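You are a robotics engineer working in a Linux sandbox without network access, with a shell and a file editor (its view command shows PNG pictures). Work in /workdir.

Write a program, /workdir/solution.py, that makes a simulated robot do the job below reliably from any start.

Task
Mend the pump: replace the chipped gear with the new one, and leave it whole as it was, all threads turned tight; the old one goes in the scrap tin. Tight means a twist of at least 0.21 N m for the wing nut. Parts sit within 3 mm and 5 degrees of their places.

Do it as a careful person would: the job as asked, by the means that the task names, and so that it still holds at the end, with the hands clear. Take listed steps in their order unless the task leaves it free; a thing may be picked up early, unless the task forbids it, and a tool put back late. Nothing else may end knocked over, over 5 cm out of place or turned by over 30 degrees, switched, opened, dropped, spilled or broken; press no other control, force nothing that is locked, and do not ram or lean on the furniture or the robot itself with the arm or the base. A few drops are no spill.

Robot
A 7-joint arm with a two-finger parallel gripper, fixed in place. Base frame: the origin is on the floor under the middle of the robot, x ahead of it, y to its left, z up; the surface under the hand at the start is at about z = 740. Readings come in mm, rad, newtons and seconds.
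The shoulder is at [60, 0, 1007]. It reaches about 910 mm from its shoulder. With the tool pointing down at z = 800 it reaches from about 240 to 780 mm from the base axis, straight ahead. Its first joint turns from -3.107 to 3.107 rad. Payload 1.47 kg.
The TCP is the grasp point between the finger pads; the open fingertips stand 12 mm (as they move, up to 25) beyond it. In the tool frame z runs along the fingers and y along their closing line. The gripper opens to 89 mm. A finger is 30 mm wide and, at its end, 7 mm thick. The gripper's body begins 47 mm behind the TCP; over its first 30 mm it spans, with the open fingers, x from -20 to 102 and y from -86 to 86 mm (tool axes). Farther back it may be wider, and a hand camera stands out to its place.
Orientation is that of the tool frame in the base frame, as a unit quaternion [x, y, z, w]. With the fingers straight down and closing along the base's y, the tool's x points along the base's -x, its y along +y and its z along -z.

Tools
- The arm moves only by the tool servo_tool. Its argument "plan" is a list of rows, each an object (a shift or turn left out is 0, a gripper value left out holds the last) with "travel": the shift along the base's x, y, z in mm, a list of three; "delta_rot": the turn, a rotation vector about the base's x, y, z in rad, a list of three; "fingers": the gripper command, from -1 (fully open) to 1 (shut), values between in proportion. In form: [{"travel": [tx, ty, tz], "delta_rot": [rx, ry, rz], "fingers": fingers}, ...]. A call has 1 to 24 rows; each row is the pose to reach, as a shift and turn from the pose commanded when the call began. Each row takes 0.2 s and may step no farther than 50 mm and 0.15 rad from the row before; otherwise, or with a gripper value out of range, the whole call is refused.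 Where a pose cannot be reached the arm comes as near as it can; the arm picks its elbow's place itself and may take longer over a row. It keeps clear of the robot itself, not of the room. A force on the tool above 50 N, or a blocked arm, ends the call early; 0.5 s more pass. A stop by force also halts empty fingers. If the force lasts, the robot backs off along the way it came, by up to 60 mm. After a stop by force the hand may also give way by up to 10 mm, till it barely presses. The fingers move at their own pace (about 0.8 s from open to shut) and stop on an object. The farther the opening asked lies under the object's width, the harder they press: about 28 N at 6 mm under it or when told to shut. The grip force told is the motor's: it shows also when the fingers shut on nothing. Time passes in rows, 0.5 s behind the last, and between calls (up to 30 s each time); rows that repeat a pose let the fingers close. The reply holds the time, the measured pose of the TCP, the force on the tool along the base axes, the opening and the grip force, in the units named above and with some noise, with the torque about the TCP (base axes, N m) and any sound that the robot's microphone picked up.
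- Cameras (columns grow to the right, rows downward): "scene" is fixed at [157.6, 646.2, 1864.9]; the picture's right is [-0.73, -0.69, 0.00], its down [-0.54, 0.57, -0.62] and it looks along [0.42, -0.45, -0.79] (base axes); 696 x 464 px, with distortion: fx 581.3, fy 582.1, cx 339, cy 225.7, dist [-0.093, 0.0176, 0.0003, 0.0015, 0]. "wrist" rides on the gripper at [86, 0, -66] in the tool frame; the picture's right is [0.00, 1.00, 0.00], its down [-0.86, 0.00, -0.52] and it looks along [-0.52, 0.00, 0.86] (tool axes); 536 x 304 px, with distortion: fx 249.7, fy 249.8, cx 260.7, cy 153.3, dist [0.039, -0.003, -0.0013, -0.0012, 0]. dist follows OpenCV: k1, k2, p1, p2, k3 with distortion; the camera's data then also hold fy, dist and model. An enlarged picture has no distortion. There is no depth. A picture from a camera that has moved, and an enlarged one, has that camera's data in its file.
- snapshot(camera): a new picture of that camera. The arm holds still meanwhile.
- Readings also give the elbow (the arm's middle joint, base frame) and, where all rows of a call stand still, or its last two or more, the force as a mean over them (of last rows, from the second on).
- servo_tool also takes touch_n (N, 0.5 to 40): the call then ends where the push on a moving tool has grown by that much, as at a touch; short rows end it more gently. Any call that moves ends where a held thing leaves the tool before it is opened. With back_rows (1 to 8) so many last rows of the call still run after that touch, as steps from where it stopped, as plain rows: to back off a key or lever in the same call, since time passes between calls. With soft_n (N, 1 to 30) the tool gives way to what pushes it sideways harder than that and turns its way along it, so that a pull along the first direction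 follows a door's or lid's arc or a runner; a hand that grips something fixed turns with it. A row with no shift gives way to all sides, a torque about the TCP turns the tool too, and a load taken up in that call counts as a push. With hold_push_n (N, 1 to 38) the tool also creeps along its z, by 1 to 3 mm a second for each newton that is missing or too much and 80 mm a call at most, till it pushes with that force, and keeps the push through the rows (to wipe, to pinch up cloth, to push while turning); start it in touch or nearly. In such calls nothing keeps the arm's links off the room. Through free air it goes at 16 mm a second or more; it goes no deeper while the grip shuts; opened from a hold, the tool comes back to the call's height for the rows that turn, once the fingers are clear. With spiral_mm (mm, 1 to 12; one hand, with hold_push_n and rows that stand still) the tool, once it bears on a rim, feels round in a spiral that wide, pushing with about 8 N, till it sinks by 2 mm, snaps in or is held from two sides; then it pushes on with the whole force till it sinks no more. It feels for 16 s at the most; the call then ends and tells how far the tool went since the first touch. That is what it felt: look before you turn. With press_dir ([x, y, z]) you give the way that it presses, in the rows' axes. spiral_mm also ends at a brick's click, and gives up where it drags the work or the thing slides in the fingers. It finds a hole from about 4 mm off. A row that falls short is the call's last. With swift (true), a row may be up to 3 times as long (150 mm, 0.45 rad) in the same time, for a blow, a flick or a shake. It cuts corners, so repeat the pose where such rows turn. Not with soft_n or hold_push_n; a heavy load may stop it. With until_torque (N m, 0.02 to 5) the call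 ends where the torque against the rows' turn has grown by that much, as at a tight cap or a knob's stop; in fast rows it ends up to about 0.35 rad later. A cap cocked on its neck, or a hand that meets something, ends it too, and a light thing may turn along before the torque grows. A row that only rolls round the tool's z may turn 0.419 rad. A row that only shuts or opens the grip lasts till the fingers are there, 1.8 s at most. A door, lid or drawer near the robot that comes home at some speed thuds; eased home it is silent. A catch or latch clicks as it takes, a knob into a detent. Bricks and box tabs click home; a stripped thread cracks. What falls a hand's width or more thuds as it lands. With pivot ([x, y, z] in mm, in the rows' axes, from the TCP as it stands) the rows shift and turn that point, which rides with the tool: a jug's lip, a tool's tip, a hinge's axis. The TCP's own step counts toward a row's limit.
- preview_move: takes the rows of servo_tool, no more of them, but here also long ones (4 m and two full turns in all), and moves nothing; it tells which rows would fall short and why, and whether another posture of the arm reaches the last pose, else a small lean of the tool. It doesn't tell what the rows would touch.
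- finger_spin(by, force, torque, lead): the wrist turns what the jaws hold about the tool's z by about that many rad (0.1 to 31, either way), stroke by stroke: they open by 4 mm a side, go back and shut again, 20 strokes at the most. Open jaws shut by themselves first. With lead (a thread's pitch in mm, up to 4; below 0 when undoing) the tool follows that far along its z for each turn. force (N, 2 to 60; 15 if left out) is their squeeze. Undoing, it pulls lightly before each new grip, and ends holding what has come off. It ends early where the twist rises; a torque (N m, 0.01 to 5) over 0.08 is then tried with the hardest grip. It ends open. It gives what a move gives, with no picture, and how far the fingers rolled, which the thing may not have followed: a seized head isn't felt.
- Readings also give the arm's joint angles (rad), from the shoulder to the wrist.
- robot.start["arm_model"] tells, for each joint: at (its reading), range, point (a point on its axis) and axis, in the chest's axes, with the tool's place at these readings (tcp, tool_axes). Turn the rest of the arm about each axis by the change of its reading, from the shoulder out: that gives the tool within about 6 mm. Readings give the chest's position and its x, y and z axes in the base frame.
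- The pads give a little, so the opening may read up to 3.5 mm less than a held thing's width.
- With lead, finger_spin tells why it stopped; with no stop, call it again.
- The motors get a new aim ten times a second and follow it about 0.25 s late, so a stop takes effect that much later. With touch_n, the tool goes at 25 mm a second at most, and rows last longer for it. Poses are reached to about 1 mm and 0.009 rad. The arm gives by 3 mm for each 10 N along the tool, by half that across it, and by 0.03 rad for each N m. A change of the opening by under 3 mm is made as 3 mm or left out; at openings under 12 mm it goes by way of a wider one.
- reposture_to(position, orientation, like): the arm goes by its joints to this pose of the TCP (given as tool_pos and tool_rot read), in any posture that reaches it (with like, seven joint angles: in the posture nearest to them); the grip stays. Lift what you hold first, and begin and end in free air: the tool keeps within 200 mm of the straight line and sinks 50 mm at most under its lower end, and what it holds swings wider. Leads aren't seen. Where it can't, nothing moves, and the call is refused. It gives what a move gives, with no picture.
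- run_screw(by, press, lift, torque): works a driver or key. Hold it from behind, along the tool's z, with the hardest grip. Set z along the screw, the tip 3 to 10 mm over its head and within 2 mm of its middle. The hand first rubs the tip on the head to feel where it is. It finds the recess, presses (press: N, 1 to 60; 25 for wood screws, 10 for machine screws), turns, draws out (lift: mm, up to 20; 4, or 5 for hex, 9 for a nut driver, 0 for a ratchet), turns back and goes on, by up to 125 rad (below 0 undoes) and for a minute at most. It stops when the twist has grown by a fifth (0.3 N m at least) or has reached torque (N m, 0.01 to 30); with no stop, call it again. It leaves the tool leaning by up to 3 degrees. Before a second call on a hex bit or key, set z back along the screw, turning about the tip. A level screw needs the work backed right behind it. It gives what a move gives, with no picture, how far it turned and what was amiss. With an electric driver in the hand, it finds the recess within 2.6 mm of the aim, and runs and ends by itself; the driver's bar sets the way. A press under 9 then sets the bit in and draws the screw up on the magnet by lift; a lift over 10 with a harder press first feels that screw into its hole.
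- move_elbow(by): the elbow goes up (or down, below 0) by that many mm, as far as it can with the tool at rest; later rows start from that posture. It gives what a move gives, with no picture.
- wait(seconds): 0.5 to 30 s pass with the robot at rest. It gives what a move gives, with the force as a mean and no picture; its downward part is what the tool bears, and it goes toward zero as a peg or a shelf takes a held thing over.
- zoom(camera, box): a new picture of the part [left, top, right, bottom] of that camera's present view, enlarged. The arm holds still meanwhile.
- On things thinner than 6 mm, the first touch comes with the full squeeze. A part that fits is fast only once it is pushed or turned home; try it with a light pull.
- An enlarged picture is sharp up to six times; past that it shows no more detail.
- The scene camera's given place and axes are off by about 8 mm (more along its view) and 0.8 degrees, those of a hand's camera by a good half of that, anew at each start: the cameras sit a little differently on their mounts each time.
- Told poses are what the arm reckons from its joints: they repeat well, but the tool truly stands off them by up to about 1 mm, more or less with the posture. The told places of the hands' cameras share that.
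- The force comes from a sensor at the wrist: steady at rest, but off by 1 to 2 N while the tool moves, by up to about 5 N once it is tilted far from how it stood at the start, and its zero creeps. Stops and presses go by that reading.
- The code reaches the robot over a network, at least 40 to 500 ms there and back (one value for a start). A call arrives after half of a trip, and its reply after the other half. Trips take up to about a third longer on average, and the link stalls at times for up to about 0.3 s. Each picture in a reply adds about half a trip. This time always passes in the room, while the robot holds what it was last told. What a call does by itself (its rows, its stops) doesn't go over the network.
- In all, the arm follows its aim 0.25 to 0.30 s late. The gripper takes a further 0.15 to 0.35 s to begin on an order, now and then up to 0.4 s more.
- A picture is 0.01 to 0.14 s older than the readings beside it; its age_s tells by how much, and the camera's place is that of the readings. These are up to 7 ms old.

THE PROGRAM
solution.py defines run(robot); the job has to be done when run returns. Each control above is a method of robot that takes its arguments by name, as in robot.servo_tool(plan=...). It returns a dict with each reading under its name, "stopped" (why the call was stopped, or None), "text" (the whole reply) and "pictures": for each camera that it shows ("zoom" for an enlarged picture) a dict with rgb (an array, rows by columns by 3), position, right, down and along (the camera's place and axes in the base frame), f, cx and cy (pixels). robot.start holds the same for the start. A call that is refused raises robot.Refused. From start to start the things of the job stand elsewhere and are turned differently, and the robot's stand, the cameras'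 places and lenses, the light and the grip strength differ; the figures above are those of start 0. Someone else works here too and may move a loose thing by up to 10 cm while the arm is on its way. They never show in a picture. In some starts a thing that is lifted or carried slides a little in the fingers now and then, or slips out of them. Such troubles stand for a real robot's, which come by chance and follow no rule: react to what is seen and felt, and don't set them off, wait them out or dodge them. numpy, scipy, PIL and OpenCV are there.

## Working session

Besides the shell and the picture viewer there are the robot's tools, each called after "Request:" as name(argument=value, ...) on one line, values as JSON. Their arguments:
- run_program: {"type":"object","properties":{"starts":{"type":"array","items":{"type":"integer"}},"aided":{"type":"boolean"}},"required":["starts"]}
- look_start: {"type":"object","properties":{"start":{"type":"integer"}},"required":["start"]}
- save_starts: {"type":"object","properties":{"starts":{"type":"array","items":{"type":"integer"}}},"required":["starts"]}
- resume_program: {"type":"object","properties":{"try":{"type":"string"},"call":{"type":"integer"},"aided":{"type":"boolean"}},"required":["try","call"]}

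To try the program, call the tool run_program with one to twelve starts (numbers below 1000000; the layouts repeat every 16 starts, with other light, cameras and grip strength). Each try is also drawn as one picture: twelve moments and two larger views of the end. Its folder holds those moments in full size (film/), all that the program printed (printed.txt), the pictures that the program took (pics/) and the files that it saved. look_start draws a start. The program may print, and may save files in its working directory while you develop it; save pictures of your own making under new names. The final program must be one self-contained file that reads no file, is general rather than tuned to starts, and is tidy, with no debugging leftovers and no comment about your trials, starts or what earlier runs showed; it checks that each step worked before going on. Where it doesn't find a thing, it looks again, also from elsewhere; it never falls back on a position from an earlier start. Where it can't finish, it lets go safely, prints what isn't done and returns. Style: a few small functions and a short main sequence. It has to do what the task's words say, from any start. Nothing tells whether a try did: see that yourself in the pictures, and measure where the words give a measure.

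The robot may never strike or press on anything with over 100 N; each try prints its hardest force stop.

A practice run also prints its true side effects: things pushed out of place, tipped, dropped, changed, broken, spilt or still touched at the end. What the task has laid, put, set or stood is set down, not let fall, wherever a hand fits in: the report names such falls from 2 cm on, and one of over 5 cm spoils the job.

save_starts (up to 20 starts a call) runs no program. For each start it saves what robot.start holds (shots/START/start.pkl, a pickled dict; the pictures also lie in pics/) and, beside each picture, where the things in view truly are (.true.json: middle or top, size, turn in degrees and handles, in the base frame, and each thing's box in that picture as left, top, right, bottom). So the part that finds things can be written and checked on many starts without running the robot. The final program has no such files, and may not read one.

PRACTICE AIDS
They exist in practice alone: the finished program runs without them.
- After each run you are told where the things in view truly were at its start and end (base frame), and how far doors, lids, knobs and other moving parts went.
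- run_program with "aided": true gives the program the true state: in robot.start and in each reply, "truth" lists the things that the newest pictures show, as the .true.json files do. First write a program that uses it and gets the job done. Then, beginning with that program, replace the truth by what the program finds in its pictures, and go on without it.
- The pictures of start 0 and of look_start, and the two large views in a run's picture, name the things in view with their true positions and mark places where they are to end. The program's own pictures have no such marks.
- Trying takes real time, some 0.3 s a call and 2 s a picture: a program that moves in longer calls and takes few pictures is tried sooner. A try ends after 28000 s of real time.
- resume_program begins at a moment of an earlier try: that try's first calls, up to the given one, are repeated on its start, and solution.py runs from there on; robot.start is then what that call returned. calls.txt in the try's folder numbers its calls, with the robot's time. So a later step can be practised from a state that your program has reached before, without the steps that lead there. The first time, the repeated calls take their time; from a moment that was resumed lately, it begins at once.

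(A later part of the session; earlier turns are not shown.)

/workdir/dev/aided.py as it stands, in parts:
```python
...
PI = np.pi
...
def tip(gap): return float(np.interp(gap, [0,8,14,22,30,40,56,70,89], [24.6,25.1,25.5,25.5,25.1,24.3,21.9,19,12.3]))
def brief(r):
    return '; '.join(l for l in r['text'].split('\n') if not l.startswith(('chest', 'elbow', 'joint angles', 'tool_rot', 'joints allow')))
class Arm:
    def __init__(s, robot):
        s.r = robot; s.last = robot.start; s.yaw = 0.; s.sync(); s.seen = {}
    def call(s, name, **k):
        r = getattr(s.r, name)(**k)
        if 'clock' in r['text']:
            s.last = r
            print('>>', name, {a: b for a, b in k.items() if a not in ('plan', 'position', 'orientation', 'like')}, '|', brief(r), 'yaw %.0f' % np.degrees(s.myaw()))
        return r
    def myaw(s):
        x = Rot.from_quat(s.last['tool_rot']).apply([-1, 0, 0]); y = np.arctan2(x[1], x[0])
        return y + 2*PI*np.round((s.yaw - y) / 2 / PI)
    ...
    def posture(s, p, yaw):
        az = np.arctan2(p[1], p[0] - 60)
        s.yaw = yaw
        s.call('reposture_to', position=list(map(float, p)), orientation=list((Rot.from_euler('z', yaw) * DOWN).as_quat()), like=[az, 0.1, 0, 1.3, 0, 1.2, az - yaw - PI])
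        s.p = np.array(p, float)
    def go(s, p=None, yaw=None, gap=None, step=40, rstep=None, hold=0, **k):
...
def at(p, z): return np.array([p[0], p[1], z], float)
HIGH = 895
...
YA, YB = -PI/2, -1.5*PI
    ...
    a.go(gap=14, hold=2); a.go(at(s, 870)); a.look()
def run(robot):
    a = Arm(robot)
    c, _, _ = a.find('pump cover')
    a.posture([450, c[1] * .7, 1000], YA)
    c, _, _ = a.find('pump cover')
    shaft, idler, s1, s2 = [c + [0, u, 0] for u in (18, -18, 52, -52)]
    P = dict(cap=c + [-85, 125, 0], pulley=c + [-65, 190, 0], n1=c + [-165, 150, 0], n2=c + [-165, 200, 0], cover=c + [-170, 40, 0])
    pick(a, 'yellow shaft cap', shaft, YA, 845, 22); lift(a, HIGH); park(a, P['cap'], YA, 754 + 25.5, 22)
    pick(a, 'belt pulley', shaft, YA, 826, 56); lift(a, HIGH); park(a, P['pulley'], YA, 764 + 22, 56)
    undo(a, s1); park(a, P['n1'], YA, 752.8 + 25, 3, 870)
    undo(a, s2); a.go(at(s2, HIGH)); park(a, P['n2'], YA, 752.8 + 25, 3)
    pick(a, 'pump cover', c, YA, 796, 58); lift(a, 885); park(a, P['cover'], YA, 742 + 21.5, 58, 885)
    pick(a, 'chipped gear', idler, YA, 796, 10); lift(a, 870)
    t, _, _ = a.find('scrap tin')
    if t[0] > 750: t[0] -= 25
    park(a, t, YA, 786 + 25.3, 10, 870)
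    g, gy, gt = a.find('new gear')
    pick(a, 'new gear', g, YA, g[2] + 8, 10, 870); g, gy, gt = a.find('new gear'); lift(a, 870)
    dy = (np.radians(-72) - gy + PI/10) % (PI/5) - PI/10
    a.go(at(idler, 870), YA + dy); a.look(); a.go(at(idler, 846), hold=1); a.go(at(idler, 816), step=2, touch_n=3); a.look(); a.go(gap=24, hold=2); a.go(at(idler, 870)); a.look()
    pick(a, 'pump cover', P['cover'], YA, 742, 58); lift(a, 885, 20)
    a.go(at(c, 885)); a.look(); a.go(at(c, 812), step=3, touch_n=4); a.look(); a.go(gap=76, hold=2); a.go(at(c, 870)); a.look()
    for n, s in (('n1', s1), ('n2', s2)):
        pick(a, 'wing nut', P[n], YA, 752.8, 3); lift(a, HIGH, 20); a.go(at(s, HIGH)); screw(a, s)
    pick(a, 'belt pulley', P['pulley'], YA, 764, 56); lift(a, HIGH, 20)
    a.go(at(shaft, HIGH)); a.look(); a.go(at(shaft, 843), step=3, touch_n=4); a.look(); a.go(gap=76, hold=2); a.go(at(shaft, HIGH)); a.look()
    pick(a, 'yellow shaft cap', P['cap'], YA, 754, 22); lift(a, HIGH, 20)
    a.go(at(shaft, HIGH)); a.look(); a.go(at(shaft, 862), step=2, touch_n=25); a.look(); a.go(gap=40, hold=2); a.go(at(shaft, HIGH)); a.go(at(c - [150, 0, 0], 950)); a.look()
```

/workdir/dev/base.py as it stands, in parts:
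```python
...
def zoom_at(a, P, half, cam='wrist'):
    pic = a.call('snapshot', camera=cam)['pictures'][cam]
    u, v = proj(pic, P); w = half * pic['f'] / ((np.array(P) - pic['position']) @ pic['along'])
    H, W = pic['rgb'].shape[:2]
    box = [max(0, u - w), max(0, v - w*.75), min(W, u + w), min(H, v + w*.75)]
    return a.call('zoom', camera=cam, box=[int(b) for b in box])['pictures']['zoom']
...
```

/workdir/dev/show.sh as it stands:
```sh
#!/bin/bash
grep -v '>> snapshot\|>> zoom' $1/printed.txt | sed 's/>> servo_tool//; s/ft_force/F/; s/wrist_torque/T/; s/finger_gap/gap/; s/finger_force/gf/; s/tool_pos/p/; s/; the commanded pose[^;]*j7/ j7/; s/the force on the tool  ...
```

Request:
run_program(starts=[0], aided=true)

```text
start 0: the program ran to its end; ended at 1099 s after 749 calls; force stops 0; side effects: none; picture: runs/011_start0/film.png
truly, at the start (base frame, mm): new gear middle [545.0, -81.0, 774.0], turned -129.0 degrees; pump cover middle [585.0, 180.0, 804.0], turned -90.0 degrees; belt pulley middle [585.0, 198.0, 828.0], turned -90.0 degrees; wing nut middle [585.0, 232.0, 813.0], turned -90.0 degrees; wing nut middle [585.0, 128.0, 813.0], turned -90.0 degrees; yellow shaft cap middle [585.0, 198.0, 851.0], turned -90.0 degrees; tin top [690.0, -70.0, 756.0], turned -90.0 degrees; pump body middle [585.0, 180.0, 784.0], turned -90.0 degrees; pump parts board middle [625.0, 180.0, 751.0], turned -90.0 degrees; scrap tin middle [690.0, -70.0, 767.0], turned -90.0 degrees
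truly, at the end (base frame, mm): new gear middle [585.0, 164.0, 799.0], turned -153.0 degrees; pump cover middle [598.0, 185.0, 828.0], turned -46.0 degrees; belt pulley middle [586.0, 199.0, 852.0], turned -91.0 degrees; wing nut middle [454.0, 370.0, 746.0], turned 93.0 degrees; wing nut middle [589.0, 29.0, 758.0], turned -70.0 degrees; yellow shaft cap middle [565.0, 198.0, 875.0], turned -92.0 degrees; chipped gear middle [690.0, -71.0, 778.0], turned -72.0 degrees; tin top [690.0, -70.0, 756.0], turned -90.0 degrees; pump body middle [585.0, 179.0, 784.0], turned -90.0 degrees; pump parts board middle [625.0, 180.0, 751.0], turned -90.0 degrees; scrap tin middle [690.0, -70.0, 767.0], turned -90.0 degrees
]; finger_gap: 37.7; finger_force: 0.0 yaw -90
MOVED yellow shaft cap [500. 305. 804.] [502. 302. 760.]
>> servo_tool {} | clock: 1081.8; tool_pos: [501.9, 301.6, 894.9]; ft_force: [-0.2, -1.4, 0.2]; wrist_torque: [0.19, -0.08, 0.0]; finger_gap: 37.7; finger_force: 0.1 yaw -90
>> servo_tool {} | clock: 1083.1; tool_pos: [502.2, 302.0, 795.1]; ft_force: [0.2, -1.6, 0.4]; wrist_torque: [0.22, 0.0, 0.01]; finger_gap: 37.7; finger_force: 0.0 yaw -90
>> servo_tool {} | clock: 1084.4; tool_pos: [501.5, 301.7, 779.8]; ft_force: [-0.2, -1.3, 0.4]; wrist_torque: [0.18, -0.06, 0.0]; finger_gap: 37.7; finger_force: 0.0 yaw -90
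>> servo_tool {} | clock: 1086.3; tool_pos: [501.4, 301.7, 779.9]; ft_force: [-0.3, -1.2, 0.4]; mean force: [-0.33, -1.25, 0.48]; wrist_torque: [0.16, -0.08, 0.0]; finger_gap: 21.6; finger_force: 27.7 yaw -90
>> servo_tool {} | clock: 1088.7; tool_pos: [501.9, 301.0, 894.4]; ft_force: [-0.2, -1.4, -0.1]; wrist_torque: [0.19, -0.06, -0.01]; finger_gap: 21.6; finger_force: 27.9 yaw -90
      T yellow shaft cap [502.0, 302.0, 875.0] -88.0 0
>> servo_tool {} | clock: 1090.6; tool_pos: [584.4, 198.2, 895.1]; ft_force: [-0.2, -1.0, 0.4]; wrist_torque: [0.16, -0.05, 0.0]; finger_gap: 21.6; finger_force: 28.1 yaw -90
      T yellow shaft cap [585.0, 197.0, 875.0] -88.0 0
>> servo_tool {'touch_n': 25} | clock: 1094.1; tool_pos: [587.4, 198.6, 893.5]; ft_force: [-1.1, -1.1, 1.2]; wrist_torque: [0.11, -0.09, -0.01]; finger_gap: 22.0; finger_force: 27.9; stopped in row 11: the force on the tool changed by as much as was asked; the commanded pose now lies on the row's line, as far along as the tool got yaw -90
      T new gear [585.0, 164.0, 799.0] -153.0 33
      T pump cover [598.0, 185.0, 828.0] -46.0 4
      T belt pulley [586.0, 199.0, 852.0] -91.0 4
      T yellow shaft cap [587.0, 199.0, 874.0] -89.0 4
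      T pump body [585.0, 179.0, 784.0] -90.0 0
>> servo_tool {} | clock: 1096.3; tool_pos: [587.4, 198.7, 893.5]; ft_force: [-0.4, -1.1, 0.4]; mean force: [-0.53, -0.93, 0.37]; wrist_torque: [0.13, -0.08, 0.0]; finger_gap: 39.6; finger_force: 0.1 yaw -90
>> servo_tool {} | clock: 1097.2; tool_pos: [585.0, 198.0, 894.7]; ft_force: [0.0, -0.7, 0.0]; wrist_torque: [0.09, -0.01, 0.0]; finger_gap: 39.6; finger_force: 0.0 yaw -90
>> servo_tool {} | clock: 1098.9; tool_pos: [434.8, 179.7, 949.4]; ft_force: [-0.2, -1.4, 0.2]; wrist_torque: [0.18, -0.05, -0.01]; finger_gap: 39.6; finger_force: 0.0 yaw -90
      T yellow shaft cap [565.0, 198.0, 875.0] -92.0 4
```

```bash
cd /workdir; dev/show.sh runs/011_start0 210 > /tmp/o.txt; grep -n "==\|MOVED\|   T \|heard\|stopped" /tmp/o.txt | head -120 | sed 's/T: \[[^]]*\]; //'
```

```text
1:      T new gear [545.0, -81.0, 774.0] -129.0 0
2:      T pump cover [585.0, 180.0, 804.0] -90.0 0
3:      T belt pulley [585.0, 198.0, 828.0] -90.0 0
4:      T wing nut [585.0, 232.0, 813.0] -90.0 0
5:      T wing nut [585.0, 128.0, 813.0] -90.0 0
6:      T yellow shaft cap [585.0, 198.0, 851.0] -90.0 0
7:      T pump body [585.0, 180.0, 784.0] -90.0 0
8:      T pump parts board [625.0, 180.0, 751.0] -90.0 0
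9:      T scrap tin [690.0, -70.0, 767.0] -90.0 0
11:== pick yellow shaft cap
14:      T gear pump leaflet [893.0, 167.0, 873.0] -90.0 0
18: {} | 14.7; p: [584.8, 198.2, 894.7]; F: [-0.4, 0.4, -0.1]; gap: 21.6; gf: 27.9; heard: pop yaw -90
19:      T yellow shaft cap [585.0, 198.0, 875.0] -90.0 0
20:      T drive gear [585.0, 198.0, 809.0] -90.0 0
22:      T yellow shaft cap [501.0, 304.0, 875.0] -90.0 0
23:      T yellow shaft cap [501.0, 305.0, 875.0] -90.0 0
25:      T yellow shaft cap [501.0, 305.0, 769.0] -90.0 0
26: {'touch_n': 2} | 22.7; p: [501.0, 305.2, 779.7]; F: [-0.2, 0.2, 0.6]; gap: 21.6; gf: 27.7; stopped in row 7: touch; the commanded pose now lies on the row's line, as far along as the tool
29:      T yellow shaft cap [501.0, 305.0, 760.0] -90.0 0
30:== pick belt pulley
37:      T belt pulley [584.0, 198.0, 874.0] -90.0 0
39:      T belt pulley [520.0, 368.0, 874.0] -90.0 0
41:      T belt pulley [520.0, 370.0, 774.0] -90.0 0
42: {'touch_n': 2} | 45.6; p: [519.0, 369.9, 785.9]; F: [-0.3, 0.5, -1.6]; gap: 56.0; gf: 27.8; stopped in row 6: touch; the commanded pose now lies on the row's line, as far along as the t
45:      T belt pulley [519.0, 370.0, 766.0] -90.0 0
137:      T wing nut [585.0, 230.0, 841.0] 90.0 0
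139:      T wing nut [420.0, 328.0, 840.0] 90.0 0
141:      T wing nut [420.0, 329.0, 756.0] 90.0 0
142: {'touch_n': 2} | 202.5; p: [420.3, 330.2, 778.2]; F: [-0.2, -0.3, -0.1]; gap: 3.2; gf: 25.8; stopped in row 6: touch; the commanded pose now lies on the row's line, as far along as the t
145:      T wing nut [420.0, 329.0, 749.0] 90.0 0
237:      T drive gear [584.0, 197.0, 809.0] -90.0 0
238:      T belt pulley [519.0, 369.0, 766.0] -90.0 0
239:      T wing nut [585.0, 127.0, 841.0] 90.0 0
242:      T wing nut [420.0, 379.0, 865.0] 90.0 0
244:      T wing nut [420.0, 379.0, 756.0] 90.0 0
245: {'touch_n': 2} | 358.7; p: [419.7, 380.4, 778.7]; F: [0.2, 0.2, 0.5]; gap: 3.2; gf: 25.3; stopped in row 6: touch; the commanded pose now lies on the row's line, as far along as the to
248:      T wing nut [420.0, 379.0, 749.0] 90.0 0
249:== pick pump cover
255:      T drive gear [585.0, 197.0, 809.0] -90.0 0
257:      T pump cover [585.0, 179.0, 872.0] -90.0 0
258:      T chipped gear [585.0, 162.0, 788.0] -72.0 0
260:      T pump cover [415.0, 219.0, 872.0] -90.0 0
262:      T pump cover [415.0, 219.0, 758.0] -90.0 0
263: {'touch_n': 2} | 381.6; p: [415.6, 219.3, 763.3]; F: [-0.2, 0.0, -1.9]; gap: 58.0; gf: 28.2; stopped in row 6: touch; the commanded pose now lies on the row's line, as far along as the 
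266:      T pump cover [416.0, 219.0, 750.0] -90.0 0
267:== pick chipped gear
273:      T chipped gear [584.0, 162.0, 788.0] -72.0 0
275:      T chipped gear [584.0, 161.0, 836.0] -72.0 0
277:      T chipped gear [689.0, -71.0, 836.0] -72.0 1
279:      T chipped gear [689.0, -70.0, 785.0] -72.0 0
280:      T chipped gear [690.0, -70.0, 785.0] -72.0 1
281: {'touch_n': 2} | 404.0; p: [689.9, -69.9, 811.4]; F: [0.3, -0.4, -0.1]; gap: 9.9; gf: 27.8; stopped in row 6: touch; the commanded pose now lies on the row's line, as far along as the to
284:      T chipped gear [690.0, -70.0, 778.0] -72.0 0
285:== pick new gear
291:      T new gear [544.0, -81.0, 774.0] -129.0 1
293:      T new gear [545.0, -81.0, 837.0] -129.0 1
295:      T new gear [584.0, 160.0, 837.0] -145.0 6
297: {'touch_n': 3} | 427.6; p: [584.8, 162.1, 838.9]; F: [-0.2, -0.3, 0.1]; gap: 9.9; gf: 27.9; stopped in row 6: touch; the commanded pose now lies on the row's line, as far along as the to
298:      T new gear [584.0, 160.0, 806.0] -144.0 6
301:      T new gear [585.0, 165.0, 799.0] -149.0 31
302:== pick pump cover
308:      T pump cover [415.0, 219.0, 750.0] -90.0 0
310:      T pump cover [415.0, 220.0, 872.0] -90.0 0
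312:      T pump cover [585.0, 179.0, 871.0] -90.0 0
313: {'touch_n': 4} | 448.3; p: [584.3, 179.6, 843.3]; F: [-0.3, 0.0, -2.1]; gap: 58.0; gf: 27.8; stopped in row 16: touch; the commanded pose now lies on the row's line, as far along as the t
314:      T drive gear [585.0, 197.0, 809.0] -89.0 0
315:      T pump cover [584.0, 179.0, 830.0] -90.0 0
318:      T pump cover [585.0, 180.0, 829.0] -90.0 3
319:== pick wing nut
325:      T wing nut [420.0, 329.0, 749.0] 90.0 1
327:      T wing nut [420.0, 329.0, 867.0] 90.0 1
330:      T wing nut [585.0, 232.0, 842.0] 90.0 1
331:      T wing nut [585.0, 231.0, 842.0] 90.0 1
333: {'touch_n': 2} | 468.2; p: [585.4, 233.5, 862.8]; F: [0.4, 0.0, 1.0]; gap: 3.2; gf: 25.0; stopped in row 2: touch; the commanded pose now lies on the row's line, as far along as the tool 
334:      T drive gear [585.0, 198.0, 810.0] -89.0 2
335:      T pump cover [585.0, 181.0, 829.0] -90.0 4
336:      T wing nut [586.0, 232.0, 834.0] 90.0 0
340:      T drive gear [584.0, 198.0, 810.0] -89.0 2
341:      T pump cover [584.0, 181.0, 829.0] -90.0 5
342:      T wing nut [585.0, 231.0, 836.0] -90.0 0
351:      T wing nut [585.0, 228.0, 836.0] 90.0 5
360:      T wing nut [585.0, 231.0, 837.0] -90.0 4
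487:      T drive gear [584.0, 198.0, 810.0] -87.0 2
488:      T wing nut [585.0, 233.0, 843.0] 1.0 6
489:      T pump body [584.0, 179.0, 784.0] -90.0 0
490:== pick wing nut
493:      T wing nut [478.0, 358.0, 758.0] 55.0 90
494:      T yellow shaft cap [502.0, 302.0, 760.0] -88.0 0
495:      T chipped gear [690.0, -71.0, 778.0] -72.0 0
496:      T new gear [585.0, 164.0, 799.0] -152.0 32
501:      T wing nut [420.0, 379.0, 866.0] 90.0 0
504:      T drive gear [584.0, 198.0, 809.0] -87.0 1
505:      T pump cover [584.0, 181.0, 829.0] -90.0 3
506:      T wing nut [585.0, 128.0, 841.0] 90.0 0
508: {'touch_n': 2} | 798.0; p: [586.0, 126.3, 864.1]; F: [-0.6, -1.6, 2.3]; gap: 3.2; gf: 25.4; stopped in row 2: touch; the commanded pose now lies on the row's line, as far along as the t
509:      T drive gear [584.0, 197.0, 809.0] -86.0 1
510:      T pump cover [584.0, 179.0, 830.0] -90.0 4
511:      T wing nut [586.0, 127.0, 836.0] 90.0 0
515:      T drive gear [584.0, 197.0, 809.0] -85.0 0
516:      T pump cover [588.0, 180.0, 830.0] -78.0 2
517:      T wing nut [584.0, 127.0, 837.0] -90.0 1
518:      T wing nut [585.0, 127.0, 837.0] -90.0 1
527:      T pump cover [592.0, 181.0, 829.0] -63.0 3
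528:      T wing nut [589.0, 29.0, 758.0] -70.0 90
663:      T drive gear [584.0, 197.0, 809.0] -84.0 0
664:      T new gear [585.0, 164.0, 799.0] -153.0 32
665:      T pump cover [597.0, 185.0, 829.0] -44.0 3
666:== pick belt pulley
672:      T belt pulley [520.0, 369.0, 766.0] -90.0 0
673:      T wing nut [481.0, 358.0, 761.0] 64.0 76
675:      T belt pulley [519.0, 368.0, 873.0] -90.0 0
676:      T wing nut [454.0, 370.0, 746.0] 93.0 90
678:      T belt pulley [584.0, 196.0, 873.0] -90.0 0
679: {'touch_n': 4} | 1074.2; p: [584.2, 198.9, 874.3]; F: [-0.4, -1.2, -1.7]; gap: 56.0; gf: 28.0; stopped in row 9: touch; the commanded pose now lies on the row's line, as far along as the
680:      T pump cover [597.0, 185.0, 829.0] -45.0 3
681:      T belt pulley [584.0, 197.0, 853.0] -90.0 0
684:      T belt pulley [585.0, 198.0, 852.0] -90.0 3
685:== pick yellow shaft cap
688:MOVED yellow shaft cap [500. 305. 804.] [502. 302. 760.]
694:      T yellow shaft cap [502.0, 302.0, 875.0] -88.0 0
```

```bash
cd /workdir; python3 - <<'EOF'
import pickle,numpy as np
from scipy.spatial.transform import Rotation as Rot
for s in range(0,32,4):
    d=pickle.load(open(f'shots/{s}/start.pkl','rb')); p=d['pictures']['wrist']; R=Rot.from_quat(d['tool_rot']).as_matrix()
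    print(s,(R.T@(p['position']-d['tool_pos'])).round(1),(R.T@p['along']).round(3),(R.T@p['right']).round(3),p['f'],p['fy'],p['cx'],p['cy'],p['dist'])
s=open('dev/aided.py').read()
s=s[:s.index('def run(robot)')]
s=s.replace("            s.last = r\n","            s.last = r; s.note(r)\n")
s=s.replace("    def myaw(s):",'''    def note(s, r):
        for t in r.get('truth', []):
            if 'yaw' in t and 'centre' in t:
                k = (t['name'], tuple(t['centre']), t['yaw'], t['tilt'])
                if k not in s.seen: s.seen[k] = 1; print('      T', *k)
    def shot(s, tag, X=None, half=None):
        import pickle
        if X is None: r = s.call('snapshot', camera='wrist'); pic = r['pictures']['wrist']
        else:
            R = Rot.from_quat(s.last['tool_rot']); d = R.inv().apply(np.array(X) - s.last['tool_pos']) - [86, 0, -66]
            z = d @ [-.517, 0, .856]; u = 260.7 + 249.7 * d[1] / z; v = 153.3 + 249.7 * (d @ [-.856, 0, -.517]) / z; w = half * 249.7 / z
            r = s.call('zoom', camera='wrist', box=[int(max(0, u - w)), int(max(0, v - w)), int(min(536, u + w)), int(min(304, v + w))]); pic = r['pictures']['zoom']
        s.note(r); s.n = getattr(s, 'n', 0) + 1
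        pickle.dump(dict(pic=pic, truth=r.get('truth'), last={k: v for k, v in s.last.items() if k != 'pictures'}, tag=tag), open('d%02d_%s.pkl' % (s.n, tag), 'wb'))
        return {t['name']: t for t in r.get('truth', [])}
    def myaw(s):''')
open('dev/aided_lib.py','w').write(s)
s+='''
def run(robot):
    a = Arm(robot)
    T = {t['name']: t for t in robot.start['truth']}; a.note(robot.start)
    a.posture([430, 130, 1080], 0); a.go(gap=89)
    T.update(a.shot('over'))
    c = np.array(T['pump cover']['centre']); az = np.arctan2(c[1], c[0] - 60)
    a.go(at(c - [60, 0, 0], 960), az - 0.3)
    for k in range(4):
        a.go(at(c, 900), az - 0.3 - k * PI / 2); T.update(a.shot('cal', at(c, 800), 75))
    c = np.array(T['pump cover']['centre']); shaft = c + [0, 18, 0]
    a.go(yaw=YA)
    for name, tz, w, P, half in (('yellow shaft cap', 845, 22, c + [-165, 130, 0], 25), ('belt pulley', 826, 56, c + [-70, 170, 0], 40)):
        print('== pick', name)
        a.go(at(shaft, HIGH), gap=w + 16); a.go(at(shaft, tz + tip(w)), step=15, hold=1); a.go(gap=0); a.shot('grip', at(shaft, tz + 10), half)
        a.go(at(shaft, HIGH), step=5); a.go(at(P, HIGH)); zt = (742 if w == 22 else 764) + tip(w); a.go(at(P, zt + 8))
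        a.shot('held', a.p + [0, 0, -15], half); a.go(at(P, zt - 6), step=2, touch_n=2); a.go(gap=89); a.go(at(P, zt + 55)); a.shot('parked', at(P, zt - 15), 50)
        a.go(at(P, HIGH))
    a.go(at(c, HIGH), -0.1); a.shot('bare', at(c, 810), 60)
    g = np.array(T['new gear']['centre']); az = np.arctan2(g[1], g[0] - 60)
    print('== gear')
    a.go(at(g, HIGH), az - 0.3); T.update(a.shot('gearwide')); g = np.array(T['new gear']['centre'])
    for k in range(2):
        a.go(at(g, 870), az - 0.3 - k * PI / 2); T.update(a.shot('gear', g, 35))
    g = np.array(T['new gear']['centre'])
    if T['new gear']['tilt'] == 0:
        a.go(at(g, 860), gap=26); a.go(at(g, g[2] + 8 + 25.3), step=15, hold=1); a.go(gap=0); a.shot('grip', g + [0, 0, 8], 28)
        a.go(at(g, 900), step=10); a.go(at(c - [80, 0, 0], 900)); a.shot('held', a.p + [0, 0, -28], 28)
        a.go(at(g, 900)); a.go(at(g, g[2] + 42)); a.go(at(g, g[2] + 28), step=2, touch_n=2); a.go(gap=40); a.go(at(g, 880))
    a.shot('end')
'''
open('solution.py','w').write(s)
EOF
```

```text
0 [ 87.1   0.1 -65.5] [-0.517 -0.002  0.856] [0.001 1.    0.003] 249.7 249.8 260.7 153.3 [ 0.039  -0.003  -0.0013 -0.0012  0.    ]
4 [ 86.8  -0.3 -65.7] [-0.517  0.     0.856] [0. 1. 0.] 249.7 249.8 260.7 153.3 [ 0.039  -0.003  -0.0013 -0.0012  0.    ]
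8 [ 86.7   0.  -65.7] [-0.517 -0.     0.856] [-0.  1. -0.] 249.7 249.8 260.7 153.3 [ 0.039  -0.003  -0.0013 -0.0012  0.    ]
12 [ 86.9  -0.3 -65.8] [-0.517 -0.001  0.856] [-0.002  1.     0.   ] 249.7 249.8 260.7 153.3 [ 0.039  -0.003  -0.0013 -0.0012  0.    ]
16 [ 86.4   0.  -65.9] [-0.517 -0.001  0.856] [-0.002  1.    -0.001] 249.7 249.8 260.7 153.3 [ 0.039  -0.003  -0.0013 -0.0012  0.    ]
20 [ 86.8   0.7 -65.6] [-0.518 -0.     0.856] [-0.  1.  0.] 249.7 249.8 260.7 153.3 [ 0.039  -0.003  -0.0013 -0.0012  0.    ]
24 [ 86.2  -0.1 -65.6] [-0.519 -0.     0.855] [-0.  1.  0.] 249.7 249.8 260.7 153.3 [ 0.039  -0.003  -0.0013 -0.0012  0.    ]
28 [ 86.8   0.  -65.3] [-0.517 -0.     0.856] [0.001 1.    0.001] 249.7 249.8 260.7 153.3 [ 0.039  -0.003  -0.0013 -0.0012  0.    ]
```

Request:
run_program(starts=[33,34,36,38,39,40,43,44,45,46,47,48], aided=true)

```text
start 33: the program ran to its end; ended at 67 s after 48 calls; force stops 0; side effects: none; picture: runs/012_start33/film.png
truly, at the start (base frame, mm): new gear middle [553.0, 67.0, 773.0], turned 121.0 degrees; pump cover middle [635.0, 230.0, 804.0], turned -90.0 degrees; belt pulley middle [635.0, 248.0, 828.0], turned -90.0 degrees; wing nut middle [635.0, 282.0, 813.0], turned -90.0 degrees; wing nut middle [635.0, 178.0, 813.0], turned -90.0 degrees; yellow shaft cap middle [635.0, 248.0, 851.0], turned -90.0 degrees; tin top [740.0, -20.0, 756.0], turned -90.0 degrees
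truly, at the end (base frame, mm): drive gear middle [635.0, 248.0, 809.0], turned -90.0 degrees; new gear middle [553.0, 67.0, 773.0], turned 121.0 degrees; pump cover middle [635.0, 230.0, 804.0], turned -90.0 degrees; belt pulley middle [566.0, 400.0, 766.0], turned -90.0 degrees; wing nut middle [635.0, 282.0, 813.0], turned -90.0 degrees; wing nut middle [635.0, 178.0, 813.0], turned -90.0 degrees; yellow shaft cap middle [470.0, 360.0, 748.0], turned -90.0 degrees; tin top [740.0, -20.0, 756.0], turned -90.0 degrees; pump body middle [635.0, 230.0, 784.0], turned -90.0 degrees; scrap tin middle [740.0, -20.0, 767.0], turned -90.0 degrees; pump parts board middle [675.0, 230.0, 751.0], turned -90.0 degrees; gear pump leaflet middle [948.0, 263.0, 873.0], turned -89.0 degrees
s: [635.2, 247.8, 847.9]; ft_force: [0.3, -0.1, 0.0]; mean force: [0.23, -0.09, 0.06]; wrist_torque: [0.0, 0.06, 0.0]; finger_gap: 56.0; finger_force: 27.8 yaw -90
      T drive gear (635.0, 248.0, 809.0) -90.0 0
      T belt pulley (635.0, 248.0, 875.0) -90.0 0
>> servo_tool {} | clock: 46.1; tool_pos: [635.1, 248.1, 895.0]; ft_force: [0.3, -0.3, -2.1]; wrist_torque: [0.04, 0.05, 0.0]; finger_gap: 56.0; finger_force: 27.6 yaw -90
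      T belt pulley (565.0, 400.0, 876.0) -90.0 0
>> servo_tool {} | clock: 48.0; tool_pos: [565.4, 400.2, 895.5]; ft_force: [0.2, -0.5, -2.3]; wrist_torque: [0.06, 0.03, 0.0]; finger_gap: 56.0; finger_force: 27.3 yaw -90
      T belt pulley (565.0, 400.0, 775.0) -90.0 0
>> servo_tool {} | clock: 50.2; tool_pos: [565.1, 399.9, 794.6]; ft_force: [0.1, -0.6, -2.2]; wrist_torque: [0.06, 0.01, 0.01]; finger_gap: 56.0; finger_force: 27.4 yaw -90
      T belt pulley (566.0, 400.0, 766.0) -90.0 0
>> servo_tool {'touch_n': 2} | clock: 52.7; tool_pos: [565.6, 400.2, 785.9]; ft_force: [0.0, 0.1, -2.1]; wrist_torque: [-0.01, -0.02, 0.01]; finger_gap: 56.0; finger_force: 27.9; stopped in row 7: the force on the tool changed by as much as was asked; the commanded pose now lies on the row's line, as far along as the tool got yaw -90
>> servo_tool {} | clock: 55.1; tool_pos: [565.6, 400.1, 784.9]; ft_force: [0.1, -0.1, 0.0]; mean force: [0.01, -0.02, -0.26]; wrist_torque: [0.0, 0.01, 0.01]; finger_gap: 88.5; finger_force: 0.1 yaw -90
>> servo_tool {} | clock: 56.3; tool_pos: [564.7, 399.5, 839.5]; ft_force: [-0.3, -0.2, -0.1]; wrist_torque: [0.01, -0.04, 0.01]; finger_gap: 88.5; finger_force: 0.1 yaw -90
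>> servo_tool {} | clock: 57.9; tool_pos: [564.7, 399.0, 893.9]; ft_force: [0.0, -0.4, -0.1]; wrist_torque: [0.04, 0.0, 0.01]; finger_gap: 88.5; finger_force: 0.0 yaw -90
>> servo_tool {} | clock: 60.8; tool_pos: [634.2, 230.3, 894.1]; ft_force: [0.2, 0.0, 0.1]; wrist_torque: [-0.02, 0.01, 0.0]; finger_gap: 88.5; finger_force: 0.0 yaw -6
== gear
>> servo_tool {} | clock: 63.2; tool_pos: [552.6, 67.3, 894.1]; ft_force: [0.2, -0.4, 0.2]; wrist_torque: [0.05, 0.02, 0.0]; finger_gap: 88.5; finger_force: 0.0 yaw -9
>> servo_tool {} | clock: 64.5; tool_pos: [553.1, 67.2, 869.5]; ft_force: [0.4, -0.3, 0.2]; wrist_torque: [0.02, 0.04, 0.02]; finger_gap: 88.5; finger_force: 0.1 yaw -9
>> servo_tool {} | clock: 66.5; tool_pos: [552.8, 67.1, 869.0]; ft_force: [0.1, 0.0, 0.2]; wrist_torque: [-0.01, 0.01, 0.01]; finger_gap: 88.5; finger_force: 0.1 yaw -100

start 34: the program ran to its end; ended at 86 s after 60 calls; force stops 1, the hardest at 50 N; side effects: none; picture: runs/012_start34/film.png
truly, at the start (base frame, mm): new gear middle [559.0, 151.0, 774.0], turned 44.0 degrees; pump cover middle [585.0, 280.0, 804.0], turned -90.0 degrees; belt pulley middle [585.0, 298.0, 828.0], turned -90.0 degrees; wing nut middle [585.0, 332.0, 813.0], turned -90.0 degrees; wing nut middle [585.0, 228.0, 813.0], turned -90.0 degrees; yellow shaft cap middle [585.0, 298.0, 851.0], turned -90.0 degrees; tin top [645.0, 37.0, 756.0], turned 86.0 degrees; pump body middle [585.0, 280.0, 784.0], turned -90.0 degrees; pump parts board middle [625.0, 280.0, 751.0], turned -90.0 degrees; scrap tin middle [645.0, 37.0, 767.0], turned 86.0 degrees
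truly, at the end (base frame, mm): drive gear middle [585.0, 297.0, 809.0], turned -90.0 degrees; new gear middle [559.0, 152.0, 774.0], turned 44.0 degrees; pump cover middle [585.0, 280.0, 804.0], turned -90.0 degrees; belt pulley middle [586.0, 297.0, 828.0], turned -118.0 degrees; wing nut middle [585.0, 332.0, 813.0], turned -90.0 degrees; wing nut middle [585.0, 228.0, 813.0], turned -90.0 degrees; yellow shaft cap middle [420.0, 410.0, 748.0], turned -90.0 degrees; tin top [645.0, 37.0, 756.0], turned 86.0 degrees; pump body middle [585.0, 280.0, 784.0], turned -90.0 degrees; scrap tin middle [645.0, 37.0, 767.0], turned 86.0 degrees; pump parts board middle [625.0, 280.0, 751.0], turned -90.0 degrees; gear pump leaflet middle [895.0, 276.0, 873.0], turned -90.0 degrees
st_torque: [0.02, 0.06, 0.0]; finger_gap: 26.2; finger_force: 0.0; stops so far: 1, the hardest at 50 N yaw -90
>> servo_tool {} | clock: 67.8; tool_pos: [558.6, 149.3, 805.9]; ft_force: [0.4, -0.3, -0.5]; wrist_torque: [0.05, 0.05, 0.0]; finger_gap: 26.2; finger_force: 0.0; stops so far: 1, the hardest at 50 N yaw -90
>> servo_tool {} | clock: 69.4; tool_pos: [558.6, 149.3, 806.2]; ft_force: [0.1, -0.3, -0.3]; mean force: [0.26, -0.3, -0.48]; wrist_torque: [0.04, 0.04, 0.0]; finger_gap: 9.9; finger_force: 28.0; stops so far: 1, the hardest at 50 N yaw -90
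      T new gear (559.0, 151.0, 866.0) 44.0 0
>> servo_tool {} | clock: 72.7; tool_pos: [558.3, 149.7, 898.7]; ft_force: [0.2, -0.5, -1.7]; wrist_torque: [0.07, 0.02, 0.0]; finger_gap: 9.9; finger_force: 27.8; stops so far: 1, the hardest at 50 N yaw -90
      T new gear (505.0, 281.0, 866.0) 44.0 0
>> servo_tool {} | clock: 75.1; tool_pos: [504.6, 279.1, 898.1]; ft_force: [-0.1, -1.0, -2.2]; wrist_torque: [0.14, -0.01, 0.0]; finger_gap: 9.9; finger_force: 27.9; stops so far: 1, the hardest at 50 N yaw -90
      T new gear (505.0, 281.0, 865.0) 44.0 0
      T new gear (559.0, 152.0, 865.0) 44.0 0
>> servo_tool {} | clock: 77.2; tool_pos: [558.9, 150.0, 898.1]; ft_force: [0.0, -0.4, -2.0]; wrist_torque: [0.04, -0.01, 0.0]; finger_gap: 9.9; finger_force: 28.2; stops so far: 1, the hardest at 50 N yaw -91
      T new gear (559.0, 152.0, 782.0) 44.0 0
>> servo_tool {} | clock: 79.4; tool_pos: [558.9, 150.0, 814.3]; ft_force: [0.2, -0.6, -2.0]; wrist_torque: [0.07, 0.03, 0.0]; finger_gap: 9.9; finger_force: 27.9; stops so far: 1, the hardest at 50 N yaw -90
      T new gear (559.0, 152.0, 774.0) 44.0 0
>> servo_tool {'touch_n': 2} | clock: 81.4; tool_pos: [558.8, 149.9, 806.3]; ft_force: [0.7, -0.6, -0.8]; wrist_torque: [0.07, 0.01, 0.0]; finger_gap: 9.9; finger_force: 27.7; stops so far: 1, the hardest at 50 N; stopped in row 6: the force on the tool changed by as much as was asked; the commanded pose now lies on the row's line, as far along as the tool got yaw -90
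>> servo_tool {} | clock: 83.0; tool_pos: [558.8, 149.9, 806.3]; ft_force: [0.2, -0.7, -0.9]; mean force: [0.27, -0.52, -0.78]; wrist_torque: [0.1, 0.02, 0.0]; finger_gap: 40.0; finger_force: 0.1; stops so far: 1, the hardest at 50 N yaw -90
>> servo_tool {} | clock: 85.0; tool_pos: [558.3, 152.2, 879.2]; ft_force: [0.2, -0.6, -0.3]; wrist_torque: [0.08, 0.02, 0.0]; finger_gap: 40.0; finger_force: 0.0; stops so far: 1, the hardest at 50 N yaw -90

start 36: the program ran to its end; ended at 77 s after 60 calls; force stops 0; side effects: none; picture: runs/012_start36/film.png
truly, at the start (base frame, mm): new gear middle [517.0, -2.0, 774.0], turned -36.0 degrees; pump cover middle [585.0, 280.0, 804.0], turned -90.0 degrees; belt pulley middle [585.0, 298.0, 828.0], turned -90.0 degrees; wing nut middle [585.0, 332.0, 813.0], turned -90.0 degrees; wing nut middle [585.0, 228.0, 813.0], turned -90.0 degrees; yellow shaft cap middle [585.0, 298.0, 851.0], turned -90.0 degrees; tin top [690.0, 30.0, 756.0], turned -90.0 degrees
truly, at the end (base frame, mm): new gear middle [517.0, -2.0, 774.0], turned -35.0 degrees; pump cover middle [585.0, 280.0, 804.0], turned -90.0 degrees; tin top [690.0, 30.0, 756.0], turned -90.0 degrees; scrap tin middle [690.0, 30.0, 767.0], turned -90.0 degrees; pump body middle [585.0, 280.0, 784.0], turned -90.0 degrees; pump parts board middle [625.0, 280.0, 751.0], turned -90.0 degrees
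57.6; tool_pos: [517.2, -2.0, 870.2]; ft_force: [-0.3, -0.1, 0.4]; wrist_torque: [0.01, -0.04, -0.01]; finger_gap: 88.4; finger_force: 0.0 yaw -17
>> servo_tool {} | clock: 59.2; tool_pos: [517.4, -2.0, 869.7]; ft_force: [-0.2, 0.1, -0.1]; wrist_torque: [-0.01, -0.03, 0.0]; finger_gap: 88.4; finger_force: 0.1 yaw -108
>> servo_tool {} | clock: 60.8; tool_pos: [516.5, -2.5, 859.8]; ft_force: [0.2, -0.1, 0.2]; wrist_torque: [0.01, 0.02, 0.0]; finger_gap: 26.4; finger_force: 0.0 yaw -107
>> servo_tool {} | clock: 62.5; tool_pos: [516.7, -2.1, 807.1]; ft_force: [-0.2, -0.2, 0.5]; wrist_torque: [0.03, -0.03, 0.0]; finger_gap: 26.4; finger_force: 0.1 yaw -107
      T new gear (517.0, -2.0, 774.0) -36.0 1
>> servo_tool {} | clock: 63.9; tool_pos: [516.8, -2.1, 807.1]; ft_force: [0.0, -0.1, 0.5]; mean force: [-0.03, -0.14, 0.48]; wrist_torque: [0.0, -0.04, 0.01]; finger_gap: 10.0; finger_force: 28.1 yaw -107
      T new gear (517.0, -2.0, 866.0) -36.0 1
>> servo_tool {} | clock: 66.6; tool_pos: [517.0, -2.0, 899.4]; ft_force: [0.0, -0.2, -1.4]; wrist_torque: [0.02, 0.0, -0.01]; finger_gap: 10.0; finger_force: 27.4 yaw -107
      T new gear (505.0, 280.0, 867.0) -36.0 1
>> servo_tool {} | clock: 68.8; tool_pos: [505.0, 280.1, 900.3]; ft_force: [0.5, 0.0, -0.9]; wrist_torque: [0.02, 0.04, 0.01]; finger_gap: 10.0; finger_force: 27.8 yaw -107
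>> servo_tool {} | clock: 71.1; tool_pos: [516.9, -2.2, 899.5]; ft_force: [0.1, -0.2, -1.4]; wrist_torque: [0.01, 0.02, 0.0]; finger_gap: 10.0; finger_force: 27.8 yaw -107
      T new gear (517.0, -2.0, 782.0) -35.0 1
>> servo_tool {} | clock: 72.3; tool_pos: [517.1, -2.3, 815.6]; ft_force: [-1.0, -0.1, -1.3]; wrist_torque: [0.01, -0.13, 0.01]; finger_gap: 10.0; finger_force: 27.9 yaw -107
      T new gear (517.0, -2.0, 774.0) -35.0 0
>> servo_tool {'touch_n': 2} | clock: 74.2; tool_pos: [517.4, -2.5, 807.1]; ft_force: [0.3, 0.0, -0.1]; wrist_torque: [0.02, 0.01, 0.0]; finger_gap: 10.0; finger_force: 27.4; stopped in row 7: the force on the tool changed by as much as was asked; the commanded pose now lies on the row's line, as far along as the tool got yaw -107
>> servo_tool {} | clock: 75.6; tool_pos: [517.4, -2.5, 807.1]; ft_force: [0.1, -0.2, 0.0]; mean force: [0.09, -0.13, 0.03]; wrist_torque: [0.03, 0.01, 0.0]; finger_gap: 40.0; finger_force: 0.2 yaw -107
>> servo_tool {} | clock: 76.7; tool_pos: [516.0, -1.7, 880.2]; ft_force: [-0.4, -0.2, 0.0]; wrist_torque: [0.03, -0.05, 0.0]; finger_gap: 40.0; finger_force: 0.0 yaw -107

start 38: the program ran to its end; ended at 88 s after 60 calls; force stops 0; side effects: none; picture: runs/012_start38/film.png
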